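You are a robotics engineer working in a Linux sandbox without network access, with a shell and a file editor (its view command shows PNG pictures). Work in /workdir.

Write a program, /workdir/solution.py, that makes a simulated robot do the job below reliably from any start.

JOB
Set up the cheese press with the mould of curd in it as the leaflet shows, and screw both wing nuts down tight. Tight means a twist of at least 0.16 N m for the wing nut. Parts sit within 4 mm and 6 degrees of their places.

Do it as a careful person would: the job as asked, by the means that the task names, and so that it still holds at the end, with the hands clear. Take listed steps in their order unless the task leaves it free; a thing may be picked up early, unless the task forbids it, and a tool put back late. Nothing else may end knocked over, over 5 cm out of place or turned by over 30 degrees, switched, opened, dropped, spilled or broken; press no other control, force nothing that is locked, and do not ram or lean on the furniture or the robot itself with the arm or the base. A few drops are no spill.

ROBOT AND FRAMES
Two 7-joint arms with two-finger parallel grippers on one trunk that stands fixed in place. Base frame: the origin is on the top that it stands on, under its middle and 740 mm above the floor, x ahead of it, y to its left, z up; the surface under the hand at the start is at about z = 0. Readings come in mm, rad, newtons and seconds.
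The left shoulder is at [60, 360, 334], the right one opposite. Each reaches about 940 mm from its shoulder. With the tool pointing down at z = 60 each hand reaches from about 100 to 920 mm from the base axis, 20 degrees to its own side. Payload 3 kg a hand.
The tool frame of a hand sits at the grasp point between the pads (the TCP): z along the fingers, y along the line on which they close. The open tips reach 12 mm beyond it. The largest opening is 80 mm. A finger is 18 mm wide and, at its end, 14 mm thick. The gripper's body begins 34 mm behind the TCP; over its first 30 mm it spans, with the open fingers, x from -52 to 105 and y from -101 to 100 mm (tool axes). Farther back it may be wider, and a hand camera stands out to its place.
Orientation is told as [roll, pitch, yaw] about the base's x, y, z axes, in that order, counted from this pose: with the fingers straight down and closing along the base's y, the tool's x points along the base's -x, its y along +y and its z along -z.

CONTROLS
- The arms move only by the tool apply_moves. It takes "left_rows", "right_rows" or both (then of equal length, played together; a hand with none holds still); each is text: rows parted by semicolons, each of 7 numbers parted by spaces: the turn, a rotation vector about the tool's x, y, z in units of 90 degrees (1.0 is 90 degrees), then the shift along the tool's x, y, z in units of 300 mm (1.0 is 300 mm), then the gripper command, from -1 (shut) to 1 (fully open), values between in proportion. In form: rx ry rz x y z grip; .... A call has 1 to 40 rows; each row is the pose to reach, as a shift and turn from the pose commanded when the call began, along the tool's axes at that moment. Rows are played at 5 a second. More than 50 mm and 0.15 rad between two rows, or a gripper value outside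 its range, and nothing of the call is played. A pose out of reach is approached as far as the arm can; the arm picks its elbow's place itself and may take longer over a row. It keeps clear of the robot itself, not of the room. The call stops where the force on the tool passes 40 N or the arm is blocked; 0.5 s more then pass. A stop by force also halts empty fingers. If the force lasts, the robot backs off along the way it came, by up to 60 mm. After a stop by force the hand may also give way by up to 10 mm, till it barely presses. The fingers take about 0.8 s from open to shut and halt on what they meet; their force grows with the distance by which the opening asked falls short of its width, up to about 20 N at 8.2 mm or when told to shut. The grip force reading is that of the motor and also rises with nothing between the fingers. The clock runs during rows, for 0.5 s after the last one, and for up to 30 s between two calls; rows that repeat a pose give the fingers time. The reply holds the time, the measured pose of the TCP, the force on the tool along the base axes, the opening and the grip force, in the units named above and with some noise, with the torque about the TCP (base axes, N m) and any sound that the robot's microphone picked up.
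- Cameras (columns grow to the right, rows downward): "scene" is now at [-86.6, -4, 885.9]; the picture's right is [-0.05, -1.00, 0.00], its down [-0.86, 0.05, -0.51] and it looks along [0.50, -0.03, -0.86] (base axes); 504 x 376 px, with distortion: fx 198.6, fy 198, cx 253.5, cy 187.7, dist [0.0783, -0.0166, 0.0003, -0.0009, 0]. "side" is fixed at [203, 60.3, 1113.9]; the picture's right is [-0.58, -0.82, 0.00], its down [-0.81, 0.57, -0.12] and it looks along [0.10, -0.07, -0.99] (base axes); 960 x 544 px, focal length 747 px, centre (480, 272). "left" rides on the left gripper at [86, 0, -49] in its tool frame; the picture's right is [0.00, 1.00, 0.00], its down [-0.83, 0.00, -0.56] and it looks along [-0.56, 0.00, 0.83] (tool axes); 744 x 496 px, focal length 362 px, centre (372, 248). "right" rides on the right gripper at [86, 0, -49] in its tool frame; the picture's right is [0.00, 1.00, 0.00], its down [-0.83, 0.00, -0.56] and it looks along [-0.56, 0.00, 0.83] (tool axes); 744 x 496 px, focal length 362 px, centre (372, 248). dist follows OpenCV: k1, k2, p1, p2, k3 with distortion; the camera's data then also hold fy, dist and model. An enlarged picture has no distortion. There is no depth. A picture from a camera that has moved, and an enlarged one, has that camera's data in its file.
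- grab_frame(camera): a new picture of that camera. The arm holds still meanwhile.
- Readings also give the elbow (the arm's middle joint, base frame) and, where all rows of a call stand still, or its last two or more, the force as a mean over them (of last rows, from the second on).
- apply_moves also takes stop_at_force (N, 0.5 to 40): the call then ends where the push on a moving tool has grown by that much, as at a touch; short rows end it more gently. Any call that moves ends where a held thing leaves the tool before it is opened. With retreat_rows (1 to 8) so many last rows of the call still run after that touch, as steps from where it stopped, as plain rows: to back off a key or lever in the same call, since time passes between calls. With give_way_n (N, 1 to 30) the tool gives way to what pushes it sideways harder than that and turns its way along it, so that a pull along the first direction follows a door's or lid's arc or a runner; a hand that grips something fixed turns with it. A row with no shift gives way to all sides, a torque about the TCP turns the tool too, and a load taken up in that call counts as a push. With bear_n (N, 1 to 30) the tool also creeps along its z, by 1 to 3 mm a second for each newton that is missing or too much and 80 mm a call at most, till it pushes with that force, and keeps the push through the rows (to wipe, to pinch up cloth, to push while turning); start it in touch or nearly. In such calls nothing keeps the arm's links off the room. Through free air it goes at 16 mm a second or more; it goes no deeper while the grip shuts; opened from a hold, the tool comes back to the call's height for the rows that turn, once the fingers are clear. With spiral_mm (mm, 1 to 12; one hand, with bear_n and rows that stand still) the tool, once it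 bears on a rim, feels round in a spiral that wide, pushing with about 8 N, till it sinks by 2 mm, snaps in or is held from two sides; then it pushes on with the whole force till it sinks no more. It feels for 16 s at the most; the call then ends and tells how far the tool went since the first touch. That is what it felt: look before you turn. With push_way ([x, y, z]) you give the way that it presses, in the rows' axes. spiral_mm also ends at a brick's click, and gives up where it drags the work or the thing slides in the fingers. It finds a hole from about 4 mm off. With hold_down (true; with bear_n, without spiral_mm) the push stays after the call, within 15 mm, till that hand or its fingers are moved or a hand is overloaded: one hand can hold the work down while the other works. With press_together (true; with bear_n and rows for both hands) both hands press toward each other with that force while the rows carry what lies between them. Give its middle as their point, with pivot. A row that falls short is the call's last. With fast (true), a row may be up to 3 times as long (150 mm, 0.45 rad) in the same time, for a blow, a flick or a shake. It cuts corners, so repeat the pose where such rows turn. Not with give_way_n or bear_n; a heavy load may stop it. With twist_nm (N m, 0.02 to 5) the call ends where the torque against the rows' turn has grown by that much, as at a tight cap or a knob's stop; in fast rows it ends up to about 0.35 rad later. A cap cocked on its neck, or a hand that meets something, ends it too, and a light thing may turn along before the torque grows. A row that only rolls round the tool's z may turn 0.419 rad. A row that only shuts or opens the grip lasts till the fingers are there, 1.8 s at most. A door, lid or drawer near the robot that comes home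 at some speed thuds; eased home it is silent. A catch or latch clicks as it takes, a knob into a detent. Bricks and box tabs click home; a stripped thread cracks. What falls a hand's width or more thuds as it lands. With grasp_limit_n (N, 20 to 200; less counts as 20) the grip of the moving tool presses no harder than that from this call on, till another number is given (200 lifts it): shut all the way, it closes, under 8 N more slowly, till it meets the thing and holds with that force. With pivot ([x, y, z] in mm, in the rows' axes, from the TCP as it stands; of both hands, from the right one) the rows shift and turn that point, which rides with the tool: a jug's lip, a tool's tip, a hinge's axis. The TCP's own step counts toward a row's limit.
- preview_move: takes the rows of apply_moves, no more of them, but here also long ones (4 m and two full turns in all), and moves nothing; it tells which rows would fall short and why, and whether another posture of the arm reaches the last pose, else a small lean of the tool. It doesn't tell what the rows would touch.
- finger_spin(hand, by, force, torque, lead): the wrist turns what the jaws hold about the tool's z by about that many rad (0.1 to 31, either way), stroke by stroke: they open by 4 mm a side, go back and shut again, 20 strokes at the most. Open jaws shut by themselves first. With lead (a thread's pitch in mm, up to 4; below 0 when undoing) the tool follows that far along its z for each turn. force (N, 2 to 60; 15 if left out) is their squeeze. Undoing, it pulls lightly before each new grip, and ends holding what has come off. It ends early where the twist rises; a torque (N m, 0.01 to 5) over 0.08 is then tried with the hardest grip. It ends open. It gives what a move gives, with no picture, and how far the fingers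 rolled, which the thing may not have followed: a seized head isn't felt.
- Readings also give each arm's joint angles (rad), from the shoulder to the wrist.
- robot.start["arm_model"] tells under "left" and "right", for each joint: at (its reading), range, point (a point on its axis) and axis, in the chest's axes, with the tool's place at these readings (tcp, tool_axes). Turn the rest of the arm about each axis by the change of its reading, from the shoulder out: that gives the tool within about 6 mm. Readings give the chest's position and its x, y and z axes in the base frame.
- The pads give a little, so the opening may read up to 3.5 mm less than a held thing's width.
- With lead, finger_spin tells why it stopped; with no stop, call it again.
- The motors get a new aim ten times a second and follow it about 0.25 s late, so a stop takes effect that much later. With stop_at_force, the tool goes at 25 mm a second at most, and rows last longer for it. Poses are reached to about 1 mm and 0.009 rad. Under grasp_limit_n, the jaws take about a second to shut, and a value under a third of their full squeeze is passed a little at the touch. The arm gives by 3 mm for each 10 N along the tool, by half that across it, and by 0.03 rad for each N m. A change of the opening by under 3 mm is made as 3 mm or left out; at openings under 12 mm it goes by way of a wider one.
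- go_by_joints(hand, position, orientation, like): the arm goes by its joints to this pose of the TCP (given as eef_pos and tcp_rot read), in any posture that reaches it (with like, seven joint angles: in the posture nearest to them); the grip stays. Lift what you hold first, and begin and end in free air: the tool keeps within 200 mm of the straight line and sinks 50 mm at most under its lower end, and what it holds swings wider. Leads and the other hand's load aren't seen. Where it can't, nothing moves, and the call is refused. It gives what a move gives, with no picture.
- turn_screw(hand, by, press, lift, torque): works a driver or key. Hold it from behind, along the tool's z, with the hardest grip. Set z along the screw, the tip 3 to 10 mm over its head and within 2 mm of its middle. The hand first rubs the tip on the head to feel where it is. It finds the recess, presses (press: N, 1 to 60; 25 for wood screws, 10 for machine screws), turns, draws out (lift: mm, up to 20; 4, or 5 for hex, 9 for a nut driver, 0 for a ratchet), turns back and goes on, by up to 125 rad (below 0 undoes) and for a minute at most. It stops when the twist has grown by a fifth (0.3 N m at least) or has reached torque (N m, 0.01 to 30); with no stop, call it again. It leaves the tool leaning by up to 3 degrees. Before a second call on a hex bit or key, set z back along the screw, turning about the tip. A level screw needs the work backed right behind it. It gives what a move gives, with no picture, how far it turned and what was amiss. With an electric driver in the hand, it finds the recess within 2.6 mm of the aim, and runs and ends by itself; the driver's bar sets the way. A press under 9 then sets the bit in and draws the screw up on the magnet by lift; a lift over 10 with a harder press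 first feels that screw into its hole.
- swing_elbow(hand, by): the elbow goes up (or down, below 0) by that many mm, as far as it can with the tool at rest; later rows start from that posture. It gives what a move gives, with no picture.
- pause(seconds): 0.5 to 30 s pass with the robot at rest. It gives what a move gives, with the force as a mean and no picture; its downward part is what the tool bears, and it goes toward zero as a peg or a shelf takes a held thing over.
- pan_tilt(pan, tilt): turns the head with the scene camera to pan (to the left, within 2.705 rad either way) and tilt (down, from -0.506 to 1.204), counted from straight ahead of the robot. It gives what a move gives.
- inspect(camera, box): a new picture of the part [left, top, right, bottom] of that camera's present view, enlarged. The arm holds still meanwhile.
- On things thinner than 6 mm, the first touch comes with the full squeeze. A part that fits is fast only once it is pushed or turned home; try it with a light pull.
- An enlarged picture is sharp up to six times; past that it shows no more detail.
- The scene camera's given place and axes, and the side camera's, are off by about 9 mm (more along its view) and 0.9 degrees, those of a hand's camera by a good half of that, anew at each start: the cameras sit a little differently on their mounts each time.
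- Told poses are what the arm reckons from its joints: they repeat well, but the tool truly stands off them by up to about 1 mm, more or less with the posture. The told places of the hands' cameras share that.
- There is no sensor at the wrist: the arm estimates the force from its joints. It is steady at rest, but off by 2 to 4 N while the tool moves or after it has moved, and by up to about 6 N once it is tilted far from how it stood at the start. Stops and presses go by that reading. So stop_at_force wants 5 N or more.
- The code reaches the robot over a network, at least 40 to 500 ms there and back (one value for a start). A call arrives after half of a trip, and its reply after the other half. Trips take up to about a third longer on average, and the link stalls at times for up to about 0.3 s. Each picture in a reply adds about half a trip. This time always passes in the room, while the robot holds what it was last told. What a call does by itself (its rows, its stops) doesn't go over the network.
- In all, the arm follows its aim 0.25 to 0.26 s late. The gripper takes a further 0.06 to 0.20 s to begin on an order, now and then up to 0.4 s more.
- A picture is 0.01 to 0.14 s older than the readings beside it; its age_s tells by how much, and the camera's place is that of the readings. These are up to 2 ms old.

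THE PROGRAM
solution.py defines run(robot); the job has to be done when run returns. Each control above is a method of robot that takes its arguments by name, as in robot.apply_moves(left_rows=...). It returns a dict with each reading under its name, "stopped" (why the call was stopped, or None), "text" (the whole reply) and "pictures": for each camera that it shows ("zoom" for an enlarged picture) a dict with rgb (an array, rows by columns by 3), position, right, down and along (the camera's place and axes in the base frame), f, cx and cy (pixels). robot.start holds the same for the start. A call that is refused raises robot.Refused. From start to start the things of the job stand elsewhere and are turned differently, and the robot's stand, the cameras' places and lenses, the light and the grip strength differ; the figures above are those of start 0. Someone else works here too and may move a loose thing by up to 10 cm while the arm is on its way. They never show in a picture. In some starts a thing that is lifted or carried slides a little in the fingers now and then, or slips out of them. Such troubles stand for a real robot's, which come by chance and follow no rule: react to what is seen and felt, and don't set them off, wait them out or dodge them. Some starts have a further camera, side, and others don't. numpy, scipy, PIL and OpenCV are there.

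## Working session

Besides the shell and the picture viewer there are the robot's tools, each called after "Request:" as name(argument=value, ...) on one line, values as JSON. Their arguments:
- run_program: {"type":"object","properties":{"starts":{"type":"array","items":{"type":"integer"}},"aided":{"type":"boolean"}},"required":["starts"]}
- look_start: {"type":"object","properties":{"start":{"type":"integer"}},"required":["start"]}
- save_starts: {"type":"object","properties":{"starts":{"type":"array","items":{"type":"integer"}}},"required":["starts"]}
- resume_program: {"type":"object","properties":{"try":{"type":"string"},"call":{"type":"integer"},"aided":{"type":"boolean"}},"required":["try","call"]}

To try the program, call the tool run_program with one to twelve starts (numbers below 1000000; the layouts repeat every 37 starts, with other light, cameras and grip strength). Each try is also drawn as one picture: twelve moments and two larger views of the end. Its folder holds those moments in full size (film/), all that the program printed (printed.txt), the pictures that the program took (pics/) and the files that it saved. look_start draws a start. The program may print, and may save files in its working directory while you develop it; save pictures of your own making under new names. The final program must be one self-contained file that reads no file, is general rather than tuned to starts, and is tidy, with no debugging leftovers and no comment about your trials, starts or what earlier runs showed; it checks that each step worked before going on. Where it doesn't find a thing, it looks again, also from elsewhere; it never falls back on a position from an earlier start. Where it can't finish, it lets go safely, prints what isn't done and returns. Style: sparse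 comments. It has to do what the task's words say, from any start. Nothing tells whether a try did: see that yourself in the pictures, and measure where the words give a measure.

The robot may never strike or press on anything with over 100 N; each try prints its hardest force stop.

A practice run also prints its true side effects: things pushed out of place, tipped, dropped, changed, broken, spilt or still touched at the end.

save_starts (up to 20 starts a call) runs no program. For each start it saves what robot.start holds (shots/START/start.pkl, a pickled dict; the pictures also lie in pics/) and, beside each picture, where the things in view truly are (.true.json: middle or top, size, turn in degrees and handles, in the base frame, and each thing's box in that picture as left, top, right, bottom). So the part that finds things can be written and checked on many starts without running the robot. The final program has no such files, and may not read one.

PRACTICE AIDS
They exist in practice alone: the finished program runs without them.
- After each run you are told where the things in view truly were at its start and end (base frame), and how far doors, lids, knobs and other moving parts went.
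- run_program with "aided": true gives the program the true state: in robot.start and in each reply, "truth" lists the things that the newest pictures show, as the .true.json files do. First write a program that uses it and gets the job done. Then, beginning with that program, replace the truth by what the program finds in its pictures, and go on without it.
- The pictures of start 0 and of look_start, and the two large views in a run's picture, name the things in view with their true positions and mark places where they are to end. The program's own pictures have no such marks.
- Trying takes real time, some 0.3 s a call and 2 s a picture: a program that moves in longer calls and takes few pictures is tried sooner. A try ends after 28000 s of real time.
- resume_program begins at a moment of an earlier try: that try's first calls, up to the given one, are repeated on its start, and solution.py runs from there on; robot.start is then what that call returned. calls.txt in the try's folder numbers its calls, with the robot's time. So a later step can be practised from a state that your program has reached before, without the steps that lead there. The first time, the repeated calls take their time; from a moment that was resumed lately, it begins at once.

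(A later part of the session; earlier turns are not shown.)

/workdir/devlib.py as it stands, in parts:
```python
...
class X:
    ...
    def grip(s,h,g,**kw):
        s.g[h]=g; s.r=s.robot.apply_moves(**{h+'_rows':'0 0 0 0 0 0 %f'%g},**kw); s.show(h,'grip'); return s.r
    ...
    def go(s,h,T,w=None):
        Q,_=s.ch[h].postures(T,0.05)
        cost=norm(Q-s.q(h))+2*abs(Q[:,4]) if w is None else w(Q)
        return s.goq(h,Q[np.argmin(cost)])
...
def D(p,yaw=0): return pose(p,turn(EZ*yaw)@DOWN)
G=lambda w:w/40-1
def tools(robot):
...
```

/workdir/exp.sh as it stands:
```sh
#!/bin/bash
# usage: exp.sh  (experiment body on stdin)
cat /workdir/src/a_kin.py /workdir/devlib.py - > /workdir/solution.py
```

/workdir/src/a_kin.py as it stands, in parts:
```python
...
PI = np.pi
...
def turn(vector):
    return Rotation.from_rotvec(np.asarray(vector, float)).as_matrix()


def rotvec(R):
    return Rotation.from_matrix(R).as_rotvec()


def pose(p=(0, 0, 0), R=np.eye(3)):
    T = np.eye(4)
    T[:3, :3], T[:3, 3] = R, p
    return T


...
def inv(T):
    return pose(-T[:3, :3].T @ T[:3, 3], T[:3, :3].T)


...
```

View /workdir/start0/pics/000_side.png

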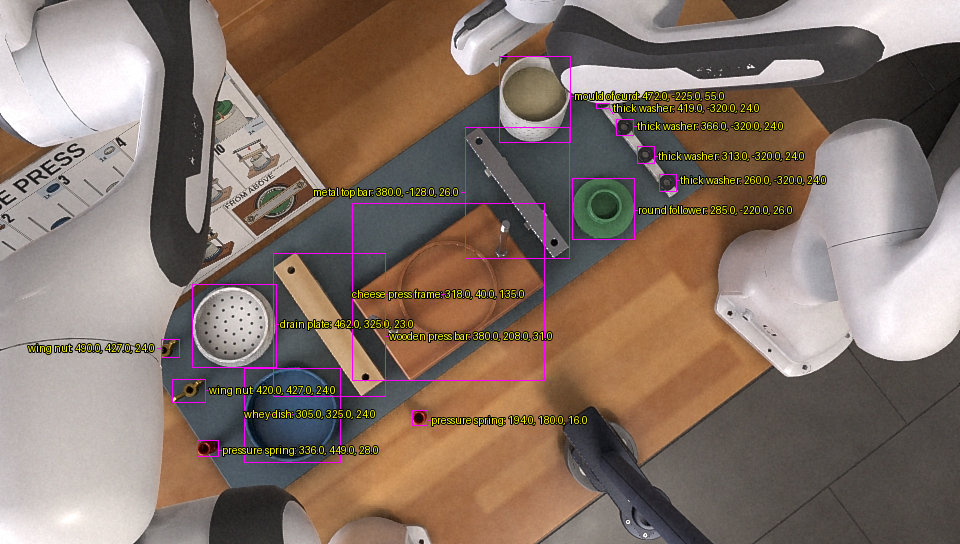

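```bash
cd /workdir && cat lsstarts.py mont.py ortho.py && python -c "
import json
t=json.load(open('shots/0/pics/000_side.true.json')) if __import__('os').path.exists('shots/0/pics/000_side.true.json') else None
print(json.dumps(t)[:3000])
"; ls shots/0 shots/0/pics runs runs/006_start0/pics | head -150
```

```text
import pickle, json, glob, sys
from collections import defaultdict
by=defaultdict(list)
for s in range(37):
    d=pickle.load(open(f'shots/{s}/start.pkl','rb'))
    T={}
    for f in glob.glob(f'shots/{s}/pics/*.true.json'):
        for t in json.load(open(f))['things']:
            T[(t['name'],tuple(t['centre']))]=t
    print('==',s,list(d['pictures']), d['left_eef_pos'],d['right_eef_pos'],d['chest position'], d.get('head pan, tilt'), d['pictures']['scene']['position'],d['pictures']['scene']['f'],d['pictures']['left']['f'],d['pictures']['left']['rgb'].shape,d['pictures']['left'].get('dist'), len(T))
    for k in sorted(T):
        t=T[k]; by[t['name']].append((s,t))
for n in sys.argv[1:]:
  for k in by:
    if n in k:
        print(k)
        for s,t in by[k]: print('  ',s,[int(x) for x in t['centre']],[int(x) for x in t['size']],int(t['yaw']),t['tilt'],t['foot_top_z'])
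import sys
from PIL import Image
def mont(fs,out,cols=2,scale=1.0):
    ims=[Image.open(f).convert('RGB') if isinstance(f,str) else Image.fromarray(f) for f in fs]
    ims=[i.resize((int(i.width*scale),int(i.height*scale)),Image.LANCZOS) for i in ims]
    w=max(i.width for i in ims);h=max(i.height for i in ims)
    W=Image.new('RGB',(w*cols,h*((len(ims)+cols-1)//cols)))
    for k,i in enumerate(ims): W.paste(i,((k%cols)*w,(k//cols)*h))
    W.save(out)
if __name__=='__main__':
    mont(sys.argv[4:],sys.argv[1],int(sys.argv[2]),float(sys.argv[3]))
from kin0 import *
def ortho(c,z,x0,x1,y0,y1,res):
    X,Y=np.meshgrid(np.arange(x1,x0,-res),np.arange(y1,y0,-res),indexing='ij')
    uv,zz=proj(c,np.stack([X,Y,0*X+z],-1)); uv[zz<10]=-9
    im=cv2.remap(c['rgb'],(uv[...,0]-.5).astype('f'),(uv[...,1]-.5).astype('f'),cv2.INTER_LINEAR)
    return im
def grid(im,x0,x1,y0,y1,res,step=100):
    for x in range(int(np.ceil(x0/step))*step,x1,step):
        r=int((x1-x)/res); im[r,::4]=(255,255,0); cv2.putText(im,str(x),(2,r),0,.4,(255,0,0))
    for y in range(int(np.ceil(y0/step))*step,y1,step):
        r=min(int((y1-y)/res),im.shape[1]-1); im[::4,r]=(255,255,0); cv2.putText(im,str(y),(r,12),0,.4,(255,0,0))
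    return im
def ray(c,u,v):
    p=np.array([[[u,v]]],float); K=np.array([[c['f'],0,c['cx']],[0,c.get('fy',c['f']),c['cy']],[0,0,1]])
    x,y=cv2.undistortPoints(p,K,np.array(c.get('dist',[0.]*5)))[0,0]
    d=x*c['right']+y*c['down']+c['along']; return c['position'],d/np.linalg.norm(d)
def tri(*rs):
    A=sum(np.eye(3)-np.outer(d,d) for o,d in rs); b=sum((np.eye(3)-np.outer(d,d))@o for o,d in rs); return np.linalg.solve(A,b).round(0)
def L(s,k): return pickle.load(open(f'shots/{s}/start.pkl','rb'))['pictures'][k]
{"time_s": 0.0, "things": [{"name": "cheese press frame", "centre": [318.0, 40.0, 135.0], "size": [240.0, 150.0, 245.0], "yaw": -90.0, "tilt": 0, "foot_top_z": [12.0, 257.0], "box": [352, 203, 544, 380]}, {"name": "whey dish", "centre": [305.0, 325.0, 24.0], "size": [132.0, 132.0, 24.0], "yaw": -90.0, "tilt": 0, "foot_top_z": [12.0, 36.0], "box": [244, 368, 340, 462]}, {"name": "drain plate", "centre": [462.0, 325.0, 23.0], "size": [121.0, 121.0, 22.0], "yaw": -90.0, "tilt": 0, "foot_top_z": [12.0, 34.0], "box": [192, 284, 276, 367]}, {"name": "mould of curd", "centre": [472.0, -225.0, 55.0], "size": [100.0, 100.0, 85.0], "yaw": -90.0, "tilt": 0, "foot_top_z": [12.0, 97.0], "box": [499, 56, 570, 142]}, {"name": "round follower", "centre": [285.0, -220.0, 26.0], "size": [92.0, 92.0, 28.0], "yaw": -90.0, "tilt": 0, "foot_top_z": [12.0, 40.0], "box": [572, 178, 634, 239]}, {"name": "pusher block", "centre": [442.0, -374.0, 40.0], "size": [40.0, 40.0, 55.0], "yaw": 29.0, "tilt": 0, "foot_top_z": [12.0, 67.0]}, {"name": "wooden press bar", "centre": [380.0, 208.0, 31.0], "size": [226.0, 40.0, 18.0], "yaw": 0.0, "tilt": 0, "foot_top_z": [22.0, 40.0], "box": [273, 253, 385, 396]}, {"name": "metal top bar", "centre": [380.0, -128.0, 26.0], "size": [226.0, 28.0, 8.0], "yaw":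 0.0, "tilt": 0, "foot_top_z": [22.0, 30.0], "box": [465, 127, 569, 258]}, {"name": "thick washer", "centre": [260.0, -320.0, 24.0], "size": [24.0, 24.0, 7.0], "yaw": -90.0, "tilt": 0, "foot_top_z": [20.0, 27.0], "box": [659, 174, 676, 191]}, {"name": "thick washer", "centre": [366.0, -320.0, 24.0], "size": [24.0, 24.0, 7.0], "yaw": -90.0, "tilt": 0, "foot_top_z": [20.0, 27.0], "box": [616, 119, 633, 135]}, {"name": "pressure spring", "centre": [194.0, 180.0, 16.0], "size": [20.0, 19.0, 32.0], "yaw": -24.0, "tilt": 0, "foot_top_z": [0.0, 32.0], "box": [412, 410, 427, 425]}, {"name": "thick washer", "centre": [313.0, -320.0, 24.0], "size": [24.0, 24.0, 7.0], "yaw": -90.0, "tilt": 0, "foot_top_z": [20.0, 27.0], "box": [637, 146, 654, 163]}, {"name": "thick washer", "centre": [419.0, -320.0, 24.0], "size": [24.0, 24.0, 7.0], "yaw": -90.0, "tilt": 0, "foot_top_z": [20.0, 27.0], "box": [596, 103, 609, 108]}, {"name": "pressure spring", "centre": [336.0, 449.0, 28.0], "size": [20.0, 19.0, 32.0], "yaw": -32.0, "tilt": 0, "foot_top_z": [12.0, 44.0], "box": [197, 440, 218, 456]}, {"name": "wing nut", "centre": [420.0, 427.0, 24.0], "size": [50.0, 19.0, 24.0], "yaw": -90.0, "tilt": 0, "foot_top_z": [12.0, 36.0], "box": [172, 379, 205, 402]}, {"name": "wing nut", "centre": [490.0, 427.0, 24.0], "size": [50.0, 19.0, 24.0], "yaw": -90.0, "tilt": 0, "foot_top_z": [12.0, 36.0], "box": [161, 339, 179, 357]}]}
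runs:
003_start25
004_start25
005_start25
006_start0
007_start0
008_start0
009_start0

runs/006_start0/pics:
000_left.json
000_left.png
000_right.json
000_right.png
000_scene.json
000_scene.png
000_side.json
000_side.png
004_left.json
004_left.png
005_zoom.json
005_zoom.png
007_zoom.json
007_zoom.png
008_zoom.json
008_zoom.png
009_zoom.json
009_zoom.png
010_zoom.json
010_zoom.png
012_left.json
012_left.png
013_zoom.json
013_zoom.png
014_zoom.json
014_zoom.png
019_left.json
019_left.png
020_zoom.json
020_zoom.png
021_zoom.json
021_zoom.png
024_right.json
024_right.png
026_zoom.json
026_zoom.png
027_zoom.json
027_zoom.png
028_zoom.json
028_zoom.png
029_zoom.json
029_zoom.png
033_right.json
033_right.png
034_zoom.json
034_zoom.png
035_zoom.json
035_zoom.png
039_right.json
039_right.png
040_zoom.json
040_zoom.png
041_zoom.json
041_zoom.png

shots/0:
pics
start.pkl

shots/0/pics:
000_left.json
000_left.png
000_left.true.json
000_right.json
000_right.png
000_right.true.json
000_scene.json
000_scene.png
000_scene.true.json
000_side.json
000_side.png
000_side.true.json
```

```bash
cd /workdir && P=runs/006_start0/pics; python mont.py v/a.png 3 0.8 $P/005_zoom.png $P/007_zoom.png $P/008_zoom.png $P/009_zoom.png $P/010_zoom.png $P/014_zoom.png $P/020_zoom.png $P/026_zoom.png $P/027_zoom.png $P/028_zoom.png $P/029_zoom.png $P/040_zoom.png; python lsstarts.py nut | tail -80
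```

```text
== 32 ['scene', 'right', 'left', 'side'] [558.2, -45.1, 358.1] [444.1, -442.0, 310.3] [-0.0, 0.1, 333.9] None [  37.   -18.4 1120.2] 446.9 361.7 (496, 744, 3) None 16
== 33 ['scene', 'right', 'left', 'side'] [552.9, 71.8, 311.7] [600.5, -326.2, 280.9] [0.0, -0.0, 334.0] None [ 148.6  -80.9 1116.6] 455.7 361.7 (496, 744, 3) None 16
== 34 ['scene', 'right', 'left', 'side'] [590.7, 90.9, 274.2] [452.6, -329.2, 329.4] [0.1, 0.0, 333.9] None [ -35.8 -716.7  794. ] 458.0 361.7 (496, 744, 3) None 16
== 35 ['scene', 'right', 'left', 'side'] [577.3, 183.1, 285.2] [590.0, -225.3, 308.7] [-0.0, 0.1, 333.8] None [ -19.8  -31.9 1074.7] 498.0 361.7 (496, 744, 3) None 16
== 36 ['scene', 'right', 'left', 'side'] [620.1, -104.0, 264.3] [447.9, -506.5, 373.7] [0.1, -0.0, 334.1] None [ 526.6 -149.9 1099. ] 406.1 361.7 (496, 744, 3) None 16
wing nut
   0 [420, 427, 24] [50, 19, 24] -90 0 [12.0, 36.0]
   0 [490, 427, 24] [50, 19, 24] -90 0 [12.0, 36.0]
   1 [401, 458, 22] [50, 19, 24] -88 90 [12.0, 31.0]
   1 [490, 427, 24] [50, 19, 24] -90 0 [12.0, 36.0]
   2 [427, 470, 11] [50, 19, 24] -81 87 [-7.0, 29.0]
   2 [500, 475, 12] [50, 19, 24] -16 0 [0.0, 24.0]
   3 [350, 387, 22] [50, 19, 24] 150 90 [12.0, 31.0]
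   3 [440, 377, 24] [50, 19, 24] -90 0 [12.0, 36.0]
   4 [415, 429, 24] [50, 19, 24] -90 0 [12.0, 36.0]
   4 [494, 453, 22] [50, 19, 24] -81 90 [12.0, 31.0]
   5 [420, 427, 24] [50, 19, 24] -90 0 [12.0, 36.0]
   5 [498, 460, 22] [50, 19, 24] -145 90 [12.0, 31.0]
   6 [435, 549, 22] [50, 19, 24] -67 90 [12.0, 31.0]
   6 [517, 551, 22] [50, 19, 24] -100 90 [12.0, 31.0]
   7 [389, 397, 22] [50, 19, 24] -157 90 [12.0, 31.0]
   7 [437, 390, 24] [50, 19, 24] -91 0 [12.0, 36.0]
   8 [366, 379, 24] [50, 19, 24] -90 0 [12.0, 36.0]
   8 [436, 380, 24] [50, 19, 24] -90 0 [12.0, 36.0]
   9 [367, 417, 10] [50, 19, 24] 17 83 [-8.0, 29.0]
   9 [440, 377, 24] [50, 19, 24] -90 0 [12.0, 36.0]
   10 [413, 348, 22] [50, 19, 24] 20 90 [12.0, 31.0]
   10 [495, 372, 11] [50, 19, 24] -161 143 [-4.0, 26.0]
   11 [401, 235, 22] [50, 19, 24] -173 90 [12.0, 31.0]
   11 [473, 242, 22] [50, 19, 24] 1 90 [12.0, 31.0]
   12 [370, 277, 24] [50, 19, 24] -90 0 [12.0, 36.0]
   12 [440, 277, 24] [50, 19, 24] -90 0 [12.0, 36.0]
   13 [380, 321, 11] [50, 19, 24] -64 82 [-8.0, 29.0]
   13 [420, 277, 24] [50, 19, 24] -90 0 [12.0, 36.0]
   14 [420, 427, 24] [50, 19, 24] -90 0 [12.0, 36.0]
   14 [479, 445, 22] [50, 19, 24] -146 90 [12.0, 31.0]
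   15 [420, 377, 24] [50, 19, 24] -90 0 [12.0, 36.0]
   15 [490, 377, 24] [50, 19, 24] -90 0 [12.0, 36.0]
   16 [409, 470, 11] [50, 19, 24] -54 81 [-8.0, 30.0]
   16 [485, 449, 22] [50, 19, 24] 95 90 [12.0, 31.0]
   17 [324, 522, 22] [50, 19, 24] 139 90 [12.0, 31.0]
   17 [475, 523, 24] [50, 19, 24] -90 0 [12.0, 36.0]
   18 [415, 418, 24] [50, 19, 24] -90 0 [12.0, 36.0]
   18 [485, 418, 24] [50, 19, 24] -90 0 [12.0, 36.0]
   19 [420, 327, 24] [50, 19, 24] -90 0 [12.0, 36.0]
   19 [490, 356, 22] [50, 19, 24] 127 90 [12.0, 31.0]
   20 [445, 471, 11] [50, 19, 24] -86 89 [-7.0, 29.0]
   20 [506, 432, 22] [50, 19, 24] 147 90 [12.0, 31.0]
   21 [389, 371, 11] [50, 19, 24] -83 88 [-7.0, 29.0]
   21 [481, 352, 22] [50, 19, 24] 142 90 [12.0, 31.0]
   22 [417, 569, 11] [50, 19, 24] 59 80 [-9.0, 30.0]
   22 [511, 543, 21] [50, 19, 24] -100 90 [5.0, 37.0]
   23 [370, 327, 24] [50, 19, 24] -90 0 [12.0, 36.0]
   23 [440, 327, 24] [50, 19, 24] -90 0 [12.0, 36.0]
   24 [440, 403, 22] [50, 19, 24] -21 90 [12.0, 31.0]
   24 [490, 377, 24] [50, 19, 24] -90 0 [12.0, 36.0]
   25 [384, 396, 22] [50, 19, 24] -94 90 [12.0, 31.0]
   25 [425, 421, 11] [50, 19, 24] 90 90 [-7.0, 28.0]
   26 [337, 366, 22] [50, 19, 24] 15 90 [12.0, 31.0]
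   26 [432, 359, 24] [50, 19, 24] -90 0 [12.0, 36.0]
   27 [420, 527, 24] [50, 19, 24] -90 0 [12.0, 36.0]
   27 [490, 527, 24] [50, 19, 24] -90 0 [12.0, 36.0]
   28 [420, 527, 24] [50, 19, 24] -90 0 [12.0, 36.0]
   28 [463, 554, 22] [50, 19, 24] -104 90 [12.0, 31.0]
   29 [420, 427, 24] [50, 19, 24] -90 0 [12.0, 36.0]
   29 [490, 427, 24] [50, 19, 24] -90 0 [12.0, 36.0]
   30 [398, 371, 11] [50, 19, 24] -90 90 [-7.0, 28.0]
   30 [511, 355, 22] [50, 19, 24] -57 90 [12.0, 31.0]
   31 [409, 514, 24] [50, 19, 24] -89 0 [12.0, 36.0]
   31 [477, 531, 22] [50, 19, 24] 106 90 [12.0, 31.0]
   32 [370, 277, 24] [50, 19, 24] -90 0 [12.0, 36.0]
   32 [429, 317, 11] [50, 19, 24] 34 79 [-9.0, 31.0]
   33 [420, 377, 24] [50, 19, 24] -90 0 [12.0, 36.0]
   33 [490, 377, 24] [50, 19, 24] -90 0 [12.0, 36.0]
   34 [307, 367, 13] [50, 19, 24] -2 74 [0.0, 25.0]
   34 [381, 368, 10] [50, 19, 24] 14 84 [-8.0, 28.0]
   35 [420, 427, 24] [50, 19, 24] -90 0 [12.0, 36.0]
   35 [490, 427, 24] [50, 19, 24] -90 0 [12.0, 36.0]
   36 [420, 227, 24] [50, 19, 24] -90 0 [12.0, 36.0]
   36 [500, 260, 22] [50, 19, 24] 178 90 [12.0, 31.0]
```

View /workdir/v/a.png

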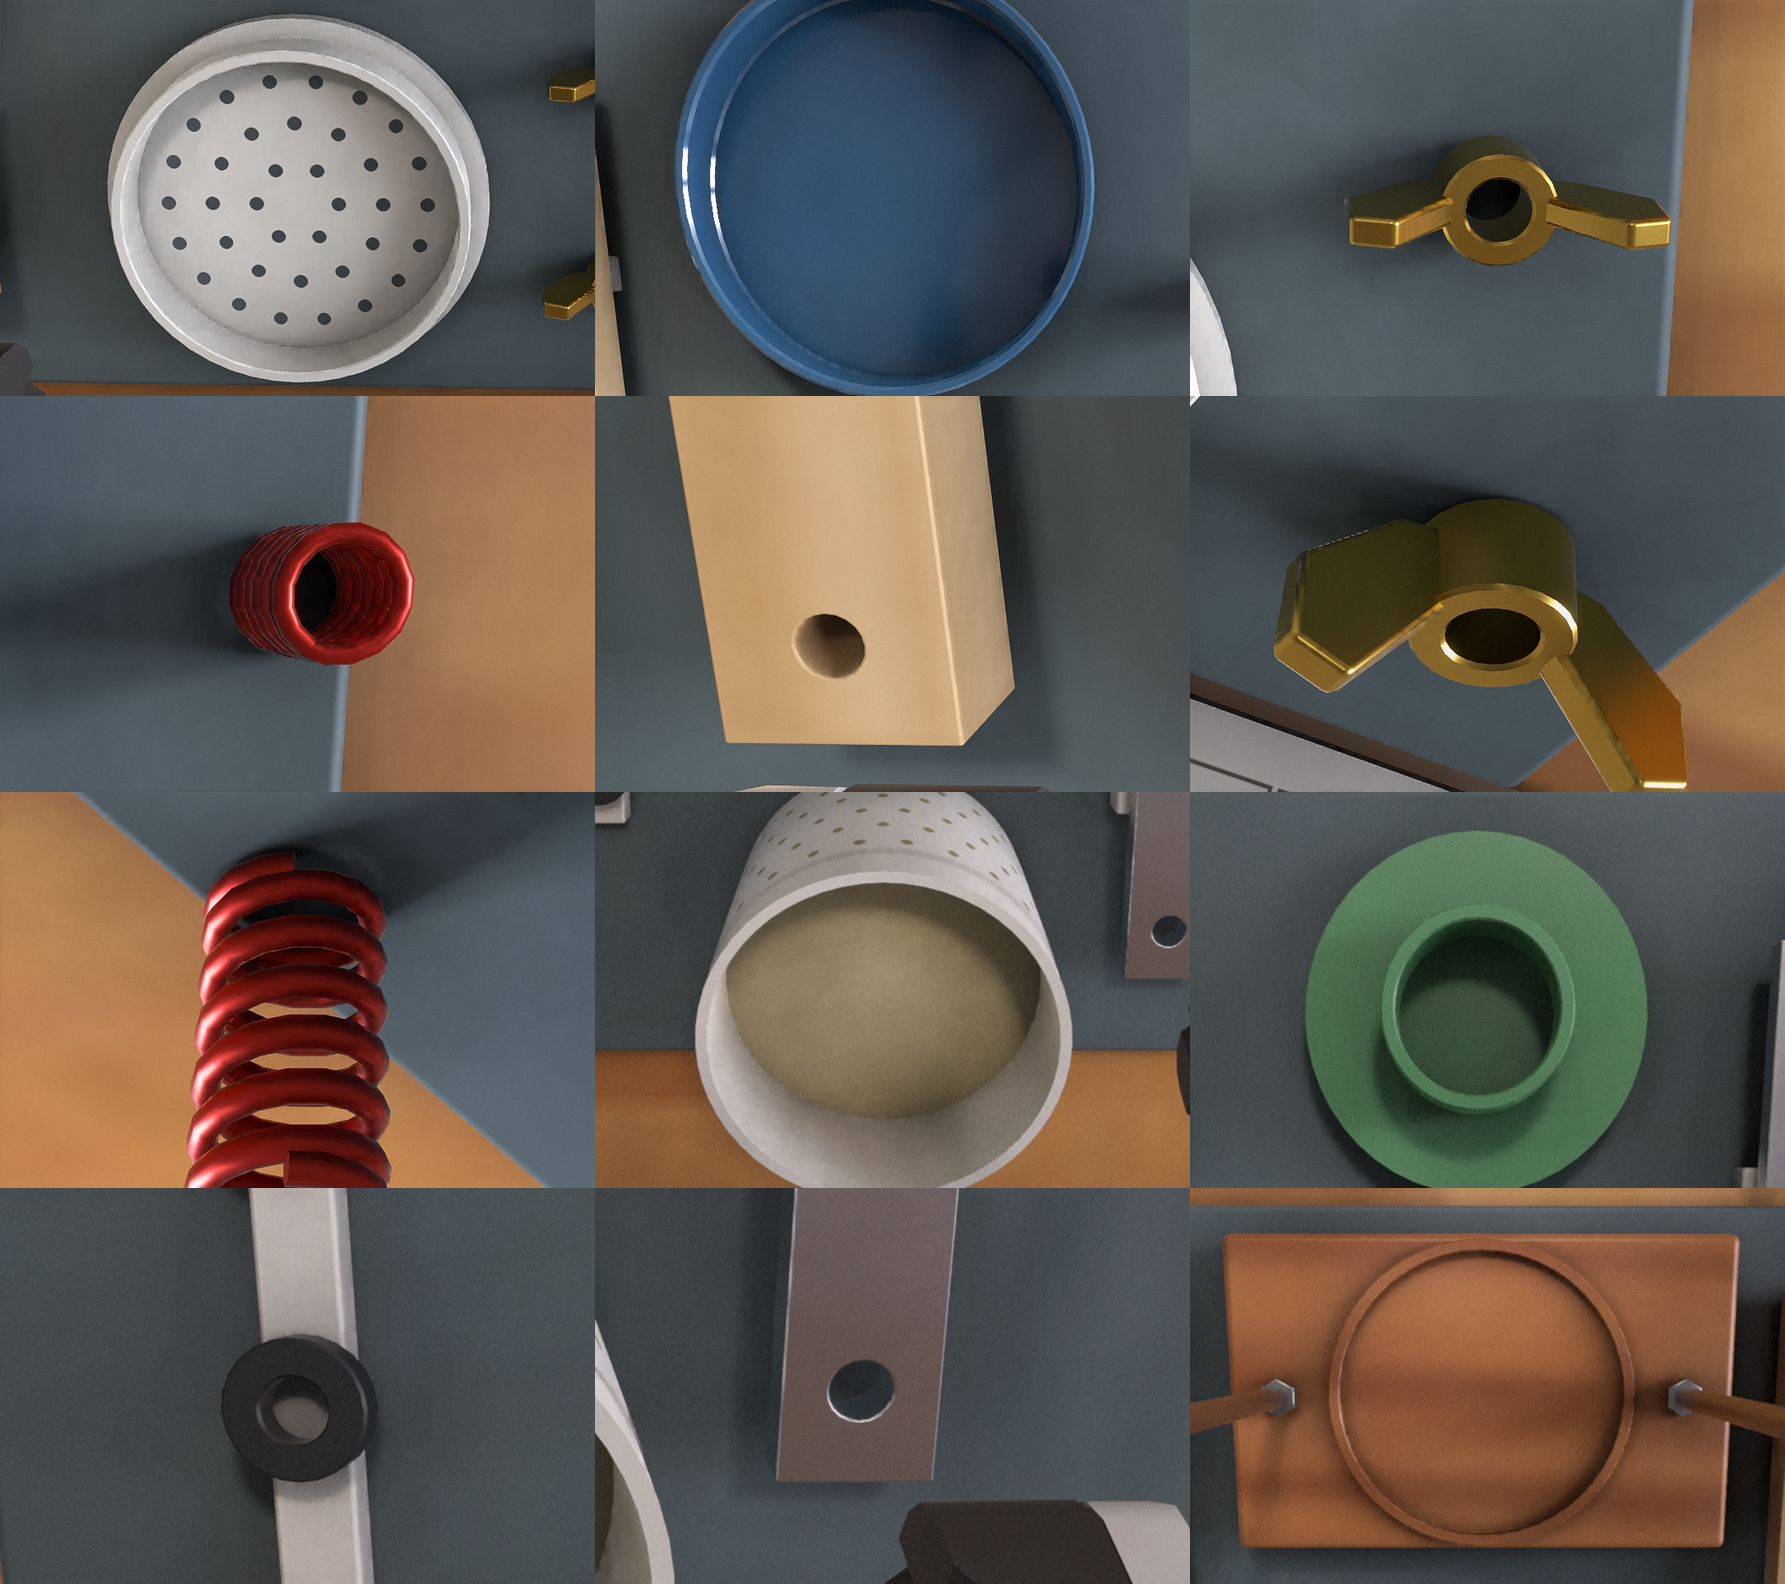

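```bash
cd /workdir && ./exp.sh <<'E'
def run(robot):
    x,tr,weigh,mv=tools(robot)
    def truth(name):
        T=robot.preview_move(left_rows='0 0 0 0 0 0 1')['truth']
        print('   ',name,[(t['centre'],t['yaw'],t['tilt'],t['foot_top_z']) for t in T if name in t['name']])
    def pick(h,p,yaw,w0,w1,H=380):
        x.go(h,D((p[0],p[1],H),yaw)); x.grip(h,G(w0))
        mv(h,(p[0],p[1],p[2]+30),yaw); mv(h,p,yaw,stop_at_force=8); x.grip(h,G(w1))
        mv(h,(p[0],p[1],p[2]+30),yaw,step=10); mv(h,(p[0],p[1],H),yaw); weigh(h)
    def place(h,p,yaw,w,H=380,above=25):
        x.go(h,D((p[0],p[1],H),yaw))
        mv(h,(p[0],p[1],p[2]+above),yaw,hold=2); mv(h,(p[0],p[1],p[2]-10),yaw,step=2,stop_at_force=6); weigh(h)
        x.grip(h,G(w)); z=x.T(h)[2,3]; mv(h,(p[0],p[1],z+30),yaw,step=10); mv(h,(p[0],p[1],H),yaw)
    L,R='left','right'
    x.go(R,D((400,-350,380)))
    pick(L,(305+64.5,325,34),PI/2,22,0); truth('dish'); place(L,(318+64.5,40,58),PI/2,14); truth('dish')
    pick(L,(462,325,33),PI/4,55,80); truth('drain'); place(L,(318,40,60),PI/4,55); truth('drain')
    x.go(L,D((400,350,380)))
    pick(R,(472,-225,92),-PI/4,50,80); truth('mould'); place(R,(318,40,125),-PI/4,50); truth('mould')
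    pick(R,(285,-220,38),-PI/4,66,0); truth('follower'); place(R,(318,40,135),-PI/4,56,above=35); truth('follower')
    pick(R,(442,-374,60),-PI/4,60,0); truth('pusher'); place(R,(318,40,165),-PI/4,55,above=35); truth('pusher'); truth('frame')
    robot.grab_frame(camera='right')
E
```

```text
(no output)
```

Request:
run_program(starts=[0], aided=true)

```text
start 0: the program ran to its end; ended at 143 s after 89 calls; force stops 0; side effects: none; picture: runs/010_start0/film.png
truly, at the start (base frame, mm): cheese press frame middle [318.0, 40.0, 135.0], turned -90.0 degrees; whey dish middle [305.0, 325.0, 24.0], turned -90.0 degrees; drain plate middle [462.0, 325.0, 23.0], turned -90.0 degrees; mould of curd middle [472.0, -225.0, 55.0], turned -90.0 degrees; round follower middle [285.0, -220.0, 26.0], turned -90.0 degrees; pusher block middle [442.0, -374.0, 40.0], turned 29.0 degrees; wooden press bar middle [380.0, 208.0, 31.0], turned 0.0 degrees; metal top bar middle [380.0, -128.0, 26.0], turned 0.0 degrees; thick washer middle [260.0, -320.0, 24.0], turned -90.0 degrees; thick washer middle [366.0, -320.0, 24.0], turned -90.0 degrees; pressure spring middle [194.0, 180.0, 16.0], turned -24.0 degrees; thick washer middle [313.0, -320.0, 24.0], turned -90.0 degrees; thick washer middle [419.0, -320.0, 24.0], turned -90.0 degrees; pressure spring middle [336.0, 449.0, 28.0], turned -32.0 degrees; wing nut middle [420.0, 427.0, 24.0], turned -90.0 degrees; wing nut middle [490.0, 427.0, 24.0], turned -90.0 degrees
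truly, at the end (base frame, mm): cheese press frame middle [280.0, 31.0, 135.0], turned -85.0 degrees; whey dish middle [314.0, 363.0, 24.0], turned -89.0 degrees; drain plate middle [308.0, 47.0, 59.0], turned -113.0 degrees; mould of curd middle [304.0, 45.0, 98.0], turned -104.0 degrees; round follower middle [301.0, 43.0, 124.0], turned -90.0 degrees; pusher block middle [316.0, 40.0, 167.0], turned 30.0 degrees; wooden press bar middle [380.0, 208.0, 31.0], turned 0.0 degrees; metal top bar middle [380.0, -128.0, 26.0], turned 0.0 degrees; thick washer middle [260.0, -320.0, 24.0], turned -90.0 degrees; thick washer middle [366.0, -320.0, 24.0], turned -90.0 degrees; pressure spring middle [194.0, 180.0, 16.0], turned -24.0 degrees; thick washer middle [313.0, -320.0, 24.0], turned -90.0 degrees; thick washer middle [419.0, -320.0, 24.0], turned -90.0 degrees; pressure spring middle [336.0, 449.0, 28.0], turned -32.0 degrees; wing nut middle [420.0, 427.0, 24.0], turned -90.0 degrees; wing nut middle [490.0, 427.0, 24.0], turned -90.0 degrees
ht t 92.7 [284.9, -219.8, 379.9] [0.002, -0.003, -0.785] F [0.8, -1.3, -1.1] op 66.0 0.1 q [0.545, -0.977, 0.012, -2.74, 0.009, 1.765, 1.335] None
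grip right t 99.0 [285.3, -219.8, 37.8] [0.002, 0.0, -0.784] F [-0.5, 0.0, -0.2] op 48.2 20.3 q [-0.723, -0.988, 1.901, -2.927, 1.756, 2.21, 0.314] None
    at [286.2, -219.0, 380.3] [-0.006, 0.0, -0.79] F [0.0, 0.0, -0.7] [0.0, -0.1, -0.14] 48.2 19.8
    follower [([287.0, -219.0, 369.0], -90.0, 0, [354.0, 383.0])]
goq right t 106.4 [318.0, 40.3, 379.8] [-0.002, 0.0, -0.783] F [0.2, -0.7, -1.2] op 48.2 19.8 q [0.18, -0.342, 0.74, -2.211, 0.246, 1.941, 1.585] None
   dq [ 0.005  0.005 -0.004  0.001 -0.003 -0.002  0.003]
STOP stopped in row 5 (right hand): the force on the tool changed by as much as was asked; the commanded pose now l
    at [318.7, 40.4, 166.6] [0.004, 0.002, -0.786] F [-0.1, -0.9, -0.3] [0.02, -0.16, 0.02] 48.2 20.0
grip right t 112.6 [318.4, 39.5, 166.5] [0.004, 0.002, -0.786] F [-0.1, -0.9, -0.8] op 56.4 0.0 q [0.129, 0.099, 0.855, -2.477, -0.131, 2.542, 1.874] None
    follower [([301.0, 43.0, 124.0], -90.0, 5, [105.0, 144.0])]
goq right t 118.4 [441.8, -373.4, 380.0] [-0.002, 0.002, -0.789] F [-0.4, -0.1, 0.2] op 56.4 0.0 q [-0.082, -0.546, 0.042, -2.482, 0.021, 1.932, 0.735] None
   dq [-0.007  0.001  0.008  0.     0.002 -0.004  0.003]
grip right t 120.4 [441.8, -373.3, 379.9] [-0.002, 0.002, -0.789] F [-0.4, -0.3, 0.2] op 60.4 0.0 q [-0.082, -0.546, 0.042, -2.482, 0.021, 1.932, 0.735] None
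grip right t 126.0 [441.6, -374.7, 60.1] [0.0, -0.002, -0.789] F [0.6, -0.2, -1.2] op 39.6 20.1 q [-0.084, 0.19, 0.037, -2.763, -0.042, 2.955, 0.78] None
    at [442.3, -375.0, 380.4] [0.0, 0.0, -0.78] F [1.1, -0.3, -0.6] [-0.01, -0.01, -0.06] 39.6 19.5
    pusher [([443.0, -375.0, 360.0], 30.0, 0, [332.0, 388.0])]
goq right t 133.2 [317.6, 40.5, 380.5] [-0.002, -0.004, -0.785] F [0.5, -0.5, -1.3] op 39.6 20.1 q [0.719, -0.257, 0.26, -2.217, 0.068, 1.966, 1.73] None
   dq [-0.027 -0.001  0.027  0.002  0.005 -0.003 -0.002]
STOP stopped in row 9 (right hand): the force on the tool changed by as much as was asked; the commanded pose now l
    at [318.4, 40.1, 188.2] [0.003, 0.002, -0.785] F [0.2, 0.4, -0.3] [-0.2, -0.2, -0.01] 39.6 20.7
grip right t 140.0 [318.5, 40.2, 188.2] [0.003, 0.002, -0.785] F [0.2, 0.5, -0.4] op 54.8 0.2 q [0.693, 0.017, 0.304, -2.468, -0.009, 2.488, 1.789] None
    pusher [([316.0, 40.0, 167.0], 30.0, 5, [138.0, 196.0])]
    frame [([280.0, 31.0, 135.0], -85.0, 0, [12.0, 257.0])]
```

```bash
cd /workdir && cut -c1-190 runs/010_start0/printed.txt | grep -v "dq \["| head -40
```

```text
goq right t 1.9 [400.1, -350.3, 379.4] [0.0, 0.0, 0.005] F [1.0, 1.3, -1.1] op 79.9 0.0 q [0.375, -0.726, -0.288, -2.581, -0.199, 1.871, 0.209] None
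goq left t 4.5 [369.4, 325.0, 379.9] [-0.003, -0.002, 1.571] F [1.9, -1.1, 1.3] op 79.9 0.0 q [-0.105, -0.799, -0.007, -2.651, -0.003, 1.854, -1.681] None
grip left t 5.9 [369.6, 325.0, 379.9] [-0.003, -0.002, 1.571] F [1.9, -1.2, 1.2] op 21.8 0.0 q [-0.105, -0.799, -0.007, -2.649, -0.003, 1.854, -1.679] None
STOP stopped in row 1 (left hand): the force on the tool changed by as much as was asked; the commanded pose now li
grip left t 10.8 [369.6, 324.4, 48.7] [0.004, -0.002, 1.572] F [0.3, -1.1, 1.1] op 0.0 15.5 q [-0.124, 0.136, 0.009, -2.96, 0.0, 3.093, -1.688] None
    at [369.8, 323.2, 380.1] [-0.002, -0.002, 1.571] F [-0.4, -0.9, -1.5] [0.07, -0.04, -0.16] 0.0 15.7
    dish [([314.0, 363.0, 24.0], -89.0, 0, [12.0, 36.0])]
goq left t 17.6 [382.3, 39.8, 379.7] [0.0, -0.002, 1.571] F [1.2, -0.5, 0.3] op 0.0 15.3 q [0.257, -0.538, -0.897, -2.264, -0.433, 1.878, -1.995] None
STOP stopped in row 10 (left hand): the arm was blocked; the commanded pose is now the measured one
STOP stopped in row 5 (left hand): the arm was blocked (forearm on something outside); the commanded pose is now th
    at [382.3, 38.9, 79.7] [0.003, -0.007, 1.569] F [2.3, -0.8, 1.4] [0.23, 0.34, -0.01] 0.0 15.8
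grip left t 24.0 [382.7, 38.3, 79.5] [0.002, -0.007, 1.571] F [3.1, -0.7, 0.8] op 13.9 0.1 q [1.173, -0.586, -2.084, -2.457, -0.979, 2.526, -1.677] None
    dish [([314.0, 363.0, 24.0], -89.0, 0, [12.0, 36.0])]
goq left t 29.8 [462.3, 325.7, 380.0] [-0.002, 0.0, 0.785] F [1.6, -0.8, -0.7] op 13.9 0.2 q [-0.009, -0.478, -0.066, -2.428, -0.035, 1.952, -0.84] None
grip left t 30.9 [462.2, 325.2, 380.0] [-0.002, 0.0, 0.787] F [1.5, -1.2, -0.4] op 55.4 0.1 q [-0.009, -0.478, -0.068, -2.428, -0.035, 1.952, -0.843] None
grip left t 40.4 [461.9, 324.9, 32.9] [-0.002, 0.0, 0.787] F [1.3, -0.6, 0.3] op 73.9 0.0 q [-0.026, 0.323, -0.042, -2.674, 0.086, 2.997, -0.935] None
    at [462.5, 325.5, 380.1] [-0.002, 0.004, 0.781] F [0.7, 0.1, -1.9] [0.1, 0.19, -0.02] 73.6 0.1
    drain [([463.0, 326.0, 370.0], -91.0, 0, [359.0, 382.0])]
goq left t 47.5 [317.9, 39.9, 379.6] [-0.002, 0.002, 0.784] F [2.5, -0.3, -1.3] op 73.9 0.1 q [-0.641, -0.466, -0.222, -2.409, -0.108, 1.953, -1.583] None
STOP stopped in row 10 (left hand): the arm was blocked (hand on something outside); the commanded pose is now the 
STOP stopped in row 8 (left hand): the arm was blocked (hand on something outside); the commanded pose is now the m
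    at [319.8, 36.1, 95.6] [0.007, -0.016, 0.795] F [1.4, 0.1, -1.5] [0.11, 0.29, -0.08] 73.9 0.0
grip left t 55.6 [319.9, 36.0, 95.6] [0.007, -0.016, 0.795] F [1.4, 0.1, -0.6] op 55.4 0.0 q [-0.593, 0.134, -0.279, -2.669, 0.148, 2.786, -1.805] None
    drain [([304.0, 40.0, 58.0], -103.0, 4, [41.0, 76.0])]
goq left t 61.8 [399.8, 349.7, 380.0] [0.002, -0.002, -0.001] F [1.8, -1.6, 1.0] op 55.4 0.1 q [-0.061, -0.693, 0.024, -2.585, 0.019, 1.894, -0.047] None
goq right t 63.7 [472.2, -225.0, 379.4] [-0.002, -0.003, -0.785] F [1.0, -0.9, 1.0] op 79.9 0.0 q [0.253, -0.38, 0.058, -2.346, 0.019, 1.967, 1.086] None
grip right t 64.9 [472.1, -225.2, 379.3] [0.0, -0.004, -0.784] F [1.0, -0.9, 1.1] op 50.2 0.1 q [0.253, -0.38, 0.058, -2.346, 0.019, 1.967, 1.084] None
grip right t 74.2 [471.6, -224.3, 92.0] [0.002, 0.003, -0.784] F [-2.0, -1.0, 0.5] op 66.0 0.0 q [0.239, 0.173, 0.073, -2.616, -0.024, 2.789, 1.119] None
    at [471.1, -226.2, 379.2] [0.0, 0.003, -0.785] F [-0.2, -0.7, -4.2] [-0.03, -0.13, -0.06] 66.0 0.0
    mould [([472.0, -226.0, 341.0], -90.0, 0, [299.0, 384.0])]
goq right t 80.7 [317.3, 40.7, 378.6] [0.005, -0.005, -0.786] F [0.1, -1.6, -5.1] op 66.0 0.1 q [0.714, -0.26, 0.265, -2.225, 0.066, 1.978, 1.733] None
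STOP stopped in row 4 (right hand): the force on the tool changed by as much as was asked; the commanded pose now l
    at [317.6, 39.4, 150.1] [0.0, 0.002, -0.787] F [0.5, -1.4, 0.5] [0.04, -0.24, 0.15] 66.0 0.1
grip right t 86.8 [318.0, 39.8, 150.9] [-0.002, 0.009, -0.785] F [0.0, -0.6, 1.6] op 50.2 0.3 q [0.686, 0.106, 0.304, -2.482, -0.044, 2.583, 1.812] None
    mould [([305.0, 46.0, 98.0], -104.0, 5, [50.0, 147.0])]
goq right t 91.7 [284.9, -220.0, 380.0] [0.003, -0.002, -0.785] F [0.7, -1.4, -1.0] op 50.2 0.2 q [0.545, -0.979, 0.012, -2.742, 0.009, 1.767, 1.335] None
grip right t 92.7 [284.9, -219.8, 379.9] [0.002, -0.003, -0.785] F [0.8, -1.3, -1.1] op 66.0 0.1 q [0.545, -0.977, 0.012, -2.74, 0.009, 1.765, 1.335] None
grip right t 99.0 [285.3, -219.8, 37.8] [0.002, 0.0, -0.784] F [-0.5, 0.0, -0.2] op 48.2 20.3 q [-0.723, -0.988, 1.901, -2.927, 1.756, 2.21, 0.314] None
    at [286.2, -219.0, 380.3] [-0.006, 0.0, -0.79] F [0.0, 0.0, -0.7] [0.0, -0.1, -0.14] 48.2 19.8
    follower [([287.0, -219.0, 369.0], -90.0, 0, [354.0, 383.0])]
```

View /workdir/runs/010_start0/film.png

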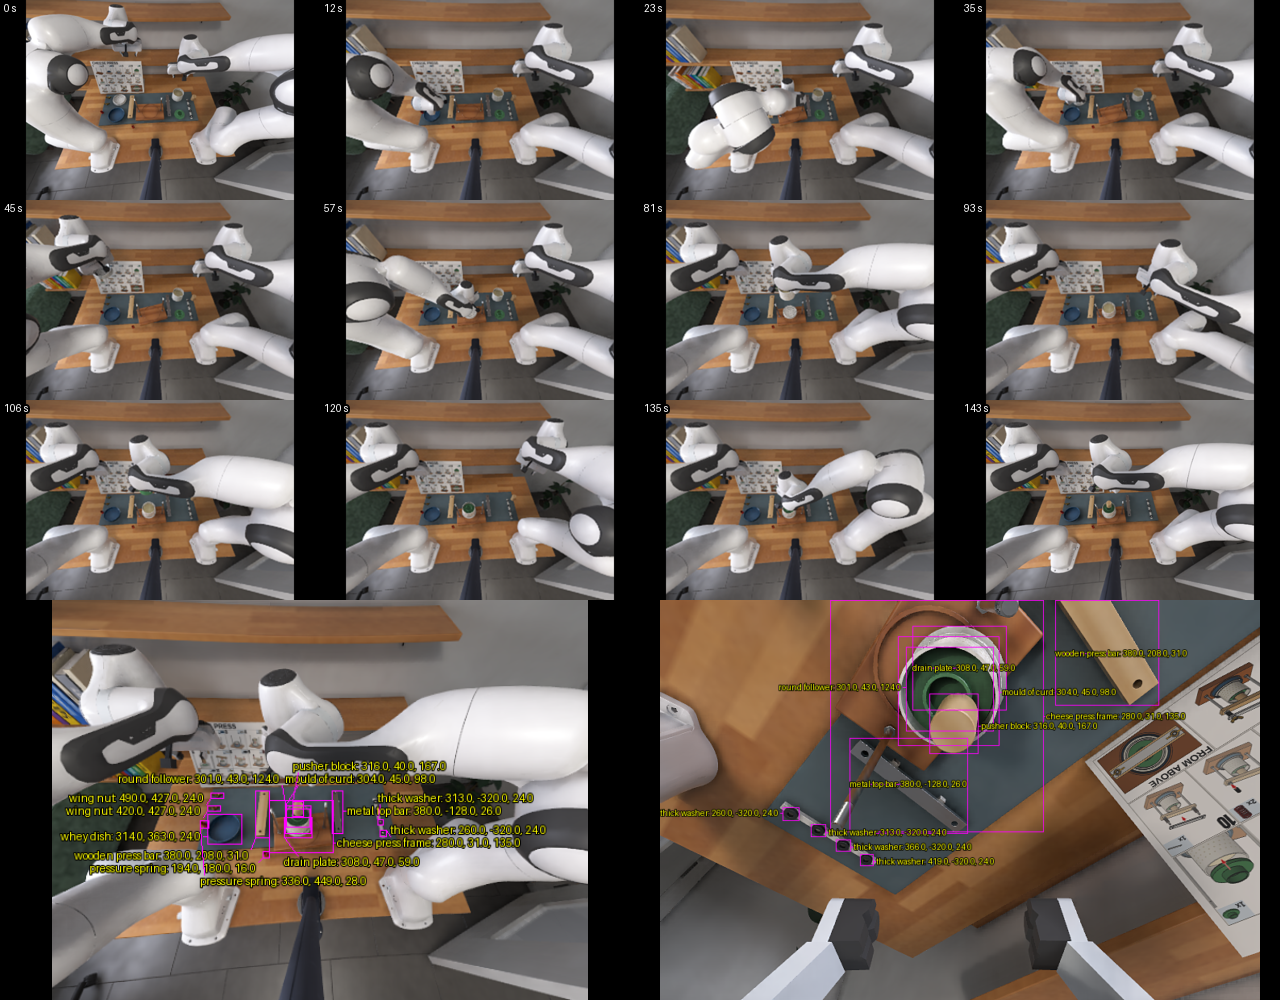

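```bash
cd /workdir
ls -la --time-style=full-iso runs/010_start0 | head; cat runs/006_start0/pics/005_zoom.json; head -5 runs/010_start0/calls.txt | cut -c1-200
./exp.sh <<'E'
import time
def run(robot):
    x,tr,weigh,mv=tools(robot)
    h='right'; t0=time.time()
    x.go('left',D((400,350,420))); x.go(h,D((318,-55,400),-PI/4)); print(x.r['text'])
    def rel(v,n=1,hold=0,**k):
        rows=[' '.join('%.7f'%a for a in [*(np.array(v[3:])*min(i,n)/n/(PI/2)),*(np.array(v[:3])*min(i,n)/n/300),1]) for i in range(1,n+1+hold)]
        x.r=robot.apply_moves(right_rows=';'.join(rows),**k); return x.T(h)
    A=D((318,-55,400),-PI/4); cmd=A
    def step(v,**k):
        nonlocal cmd
        T=rel(v,**k); cmd=cmd@pose(v[:3],turn(v[3:])); E=inv(cmd)@T
        print(v,'err',E[:3,3].round(2),rotvec(E[:3,:3]).round(4),'pos',(inv(A)@T)[:3,3].round(2),'F',x.r[h+'_wrist_force'],x.r[h+'_wrist_torque'],x.r['time'])
    step([0,0,0,0,0,0]); step([0,0,100,0,0,0],n=6); print(x.r['text'])
    for v in ([0,0,0,0,0,0],)*2+([.2,0,0,0,0,0],)*6+([-.2,0,0,0,0,0],)*6+([0,.3,0,0,0,0],)*4+([0,-.3,0,0,0,0],)*4+([0,0,0,0,0,.002],)*4+([0,0,0,0,0,-.002],)*4: step(v)
    for k in range(3):
        step([0,0,-15,0,0,0],n=3); step([0,0,10,0,0,0],n=3,stop_at_force=6); step([0,0,5,0,0,0],n=3,stop_at_force=6)
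    print('real',time.time()-t0,x.r['time'])
E
```

```text
total 1448
drwxr-xr-x  4 agent agent    4096 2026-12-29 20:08:42.091038370 +0000 .
drwxr-xr-x 10 agent agent    4096 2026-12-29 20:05:45.119031902 +0000 ..
-rw-r--r--  1 agent agent    1937 1970-01-01 00:00:00.000000000 +0000 calls.txt
drwxr-xr-x  2 agent agent    4096 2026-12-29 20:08:42.083038370 +0000 film
-rw-r--r--  1 agent agent 1437986 1970-01-01 00:00:00.000000000 +0000 film.png
drwxr-xr-x  2 agent agent    4096 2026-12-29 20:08:35.306731073 +0000 pics
-rw-r--r--  1 agent agent    7413 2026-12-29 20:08:34.463517054 +0000 printed.txt
-rw-r--r--  1 agent agent   10431 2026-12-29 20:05:45.124692077 +0000 solution.py
{"position": [329.8, 380.5, 298.8], "right": [0.005, 0.9995, -0.0315], "down": [0.9735, 0.0023, 0.2285], "along": [0.2284, -0.0317, -0.9731], "f": 1165.1, "cx": 554.0, "cy": -8.1, "age_s": 0.042}1 1.9 s go_by_joints
2 4.5 s go_by_joints
3 5.9 s apply_moves
4 8.1 s apply_moves
5 9.6 s apply_moves
```

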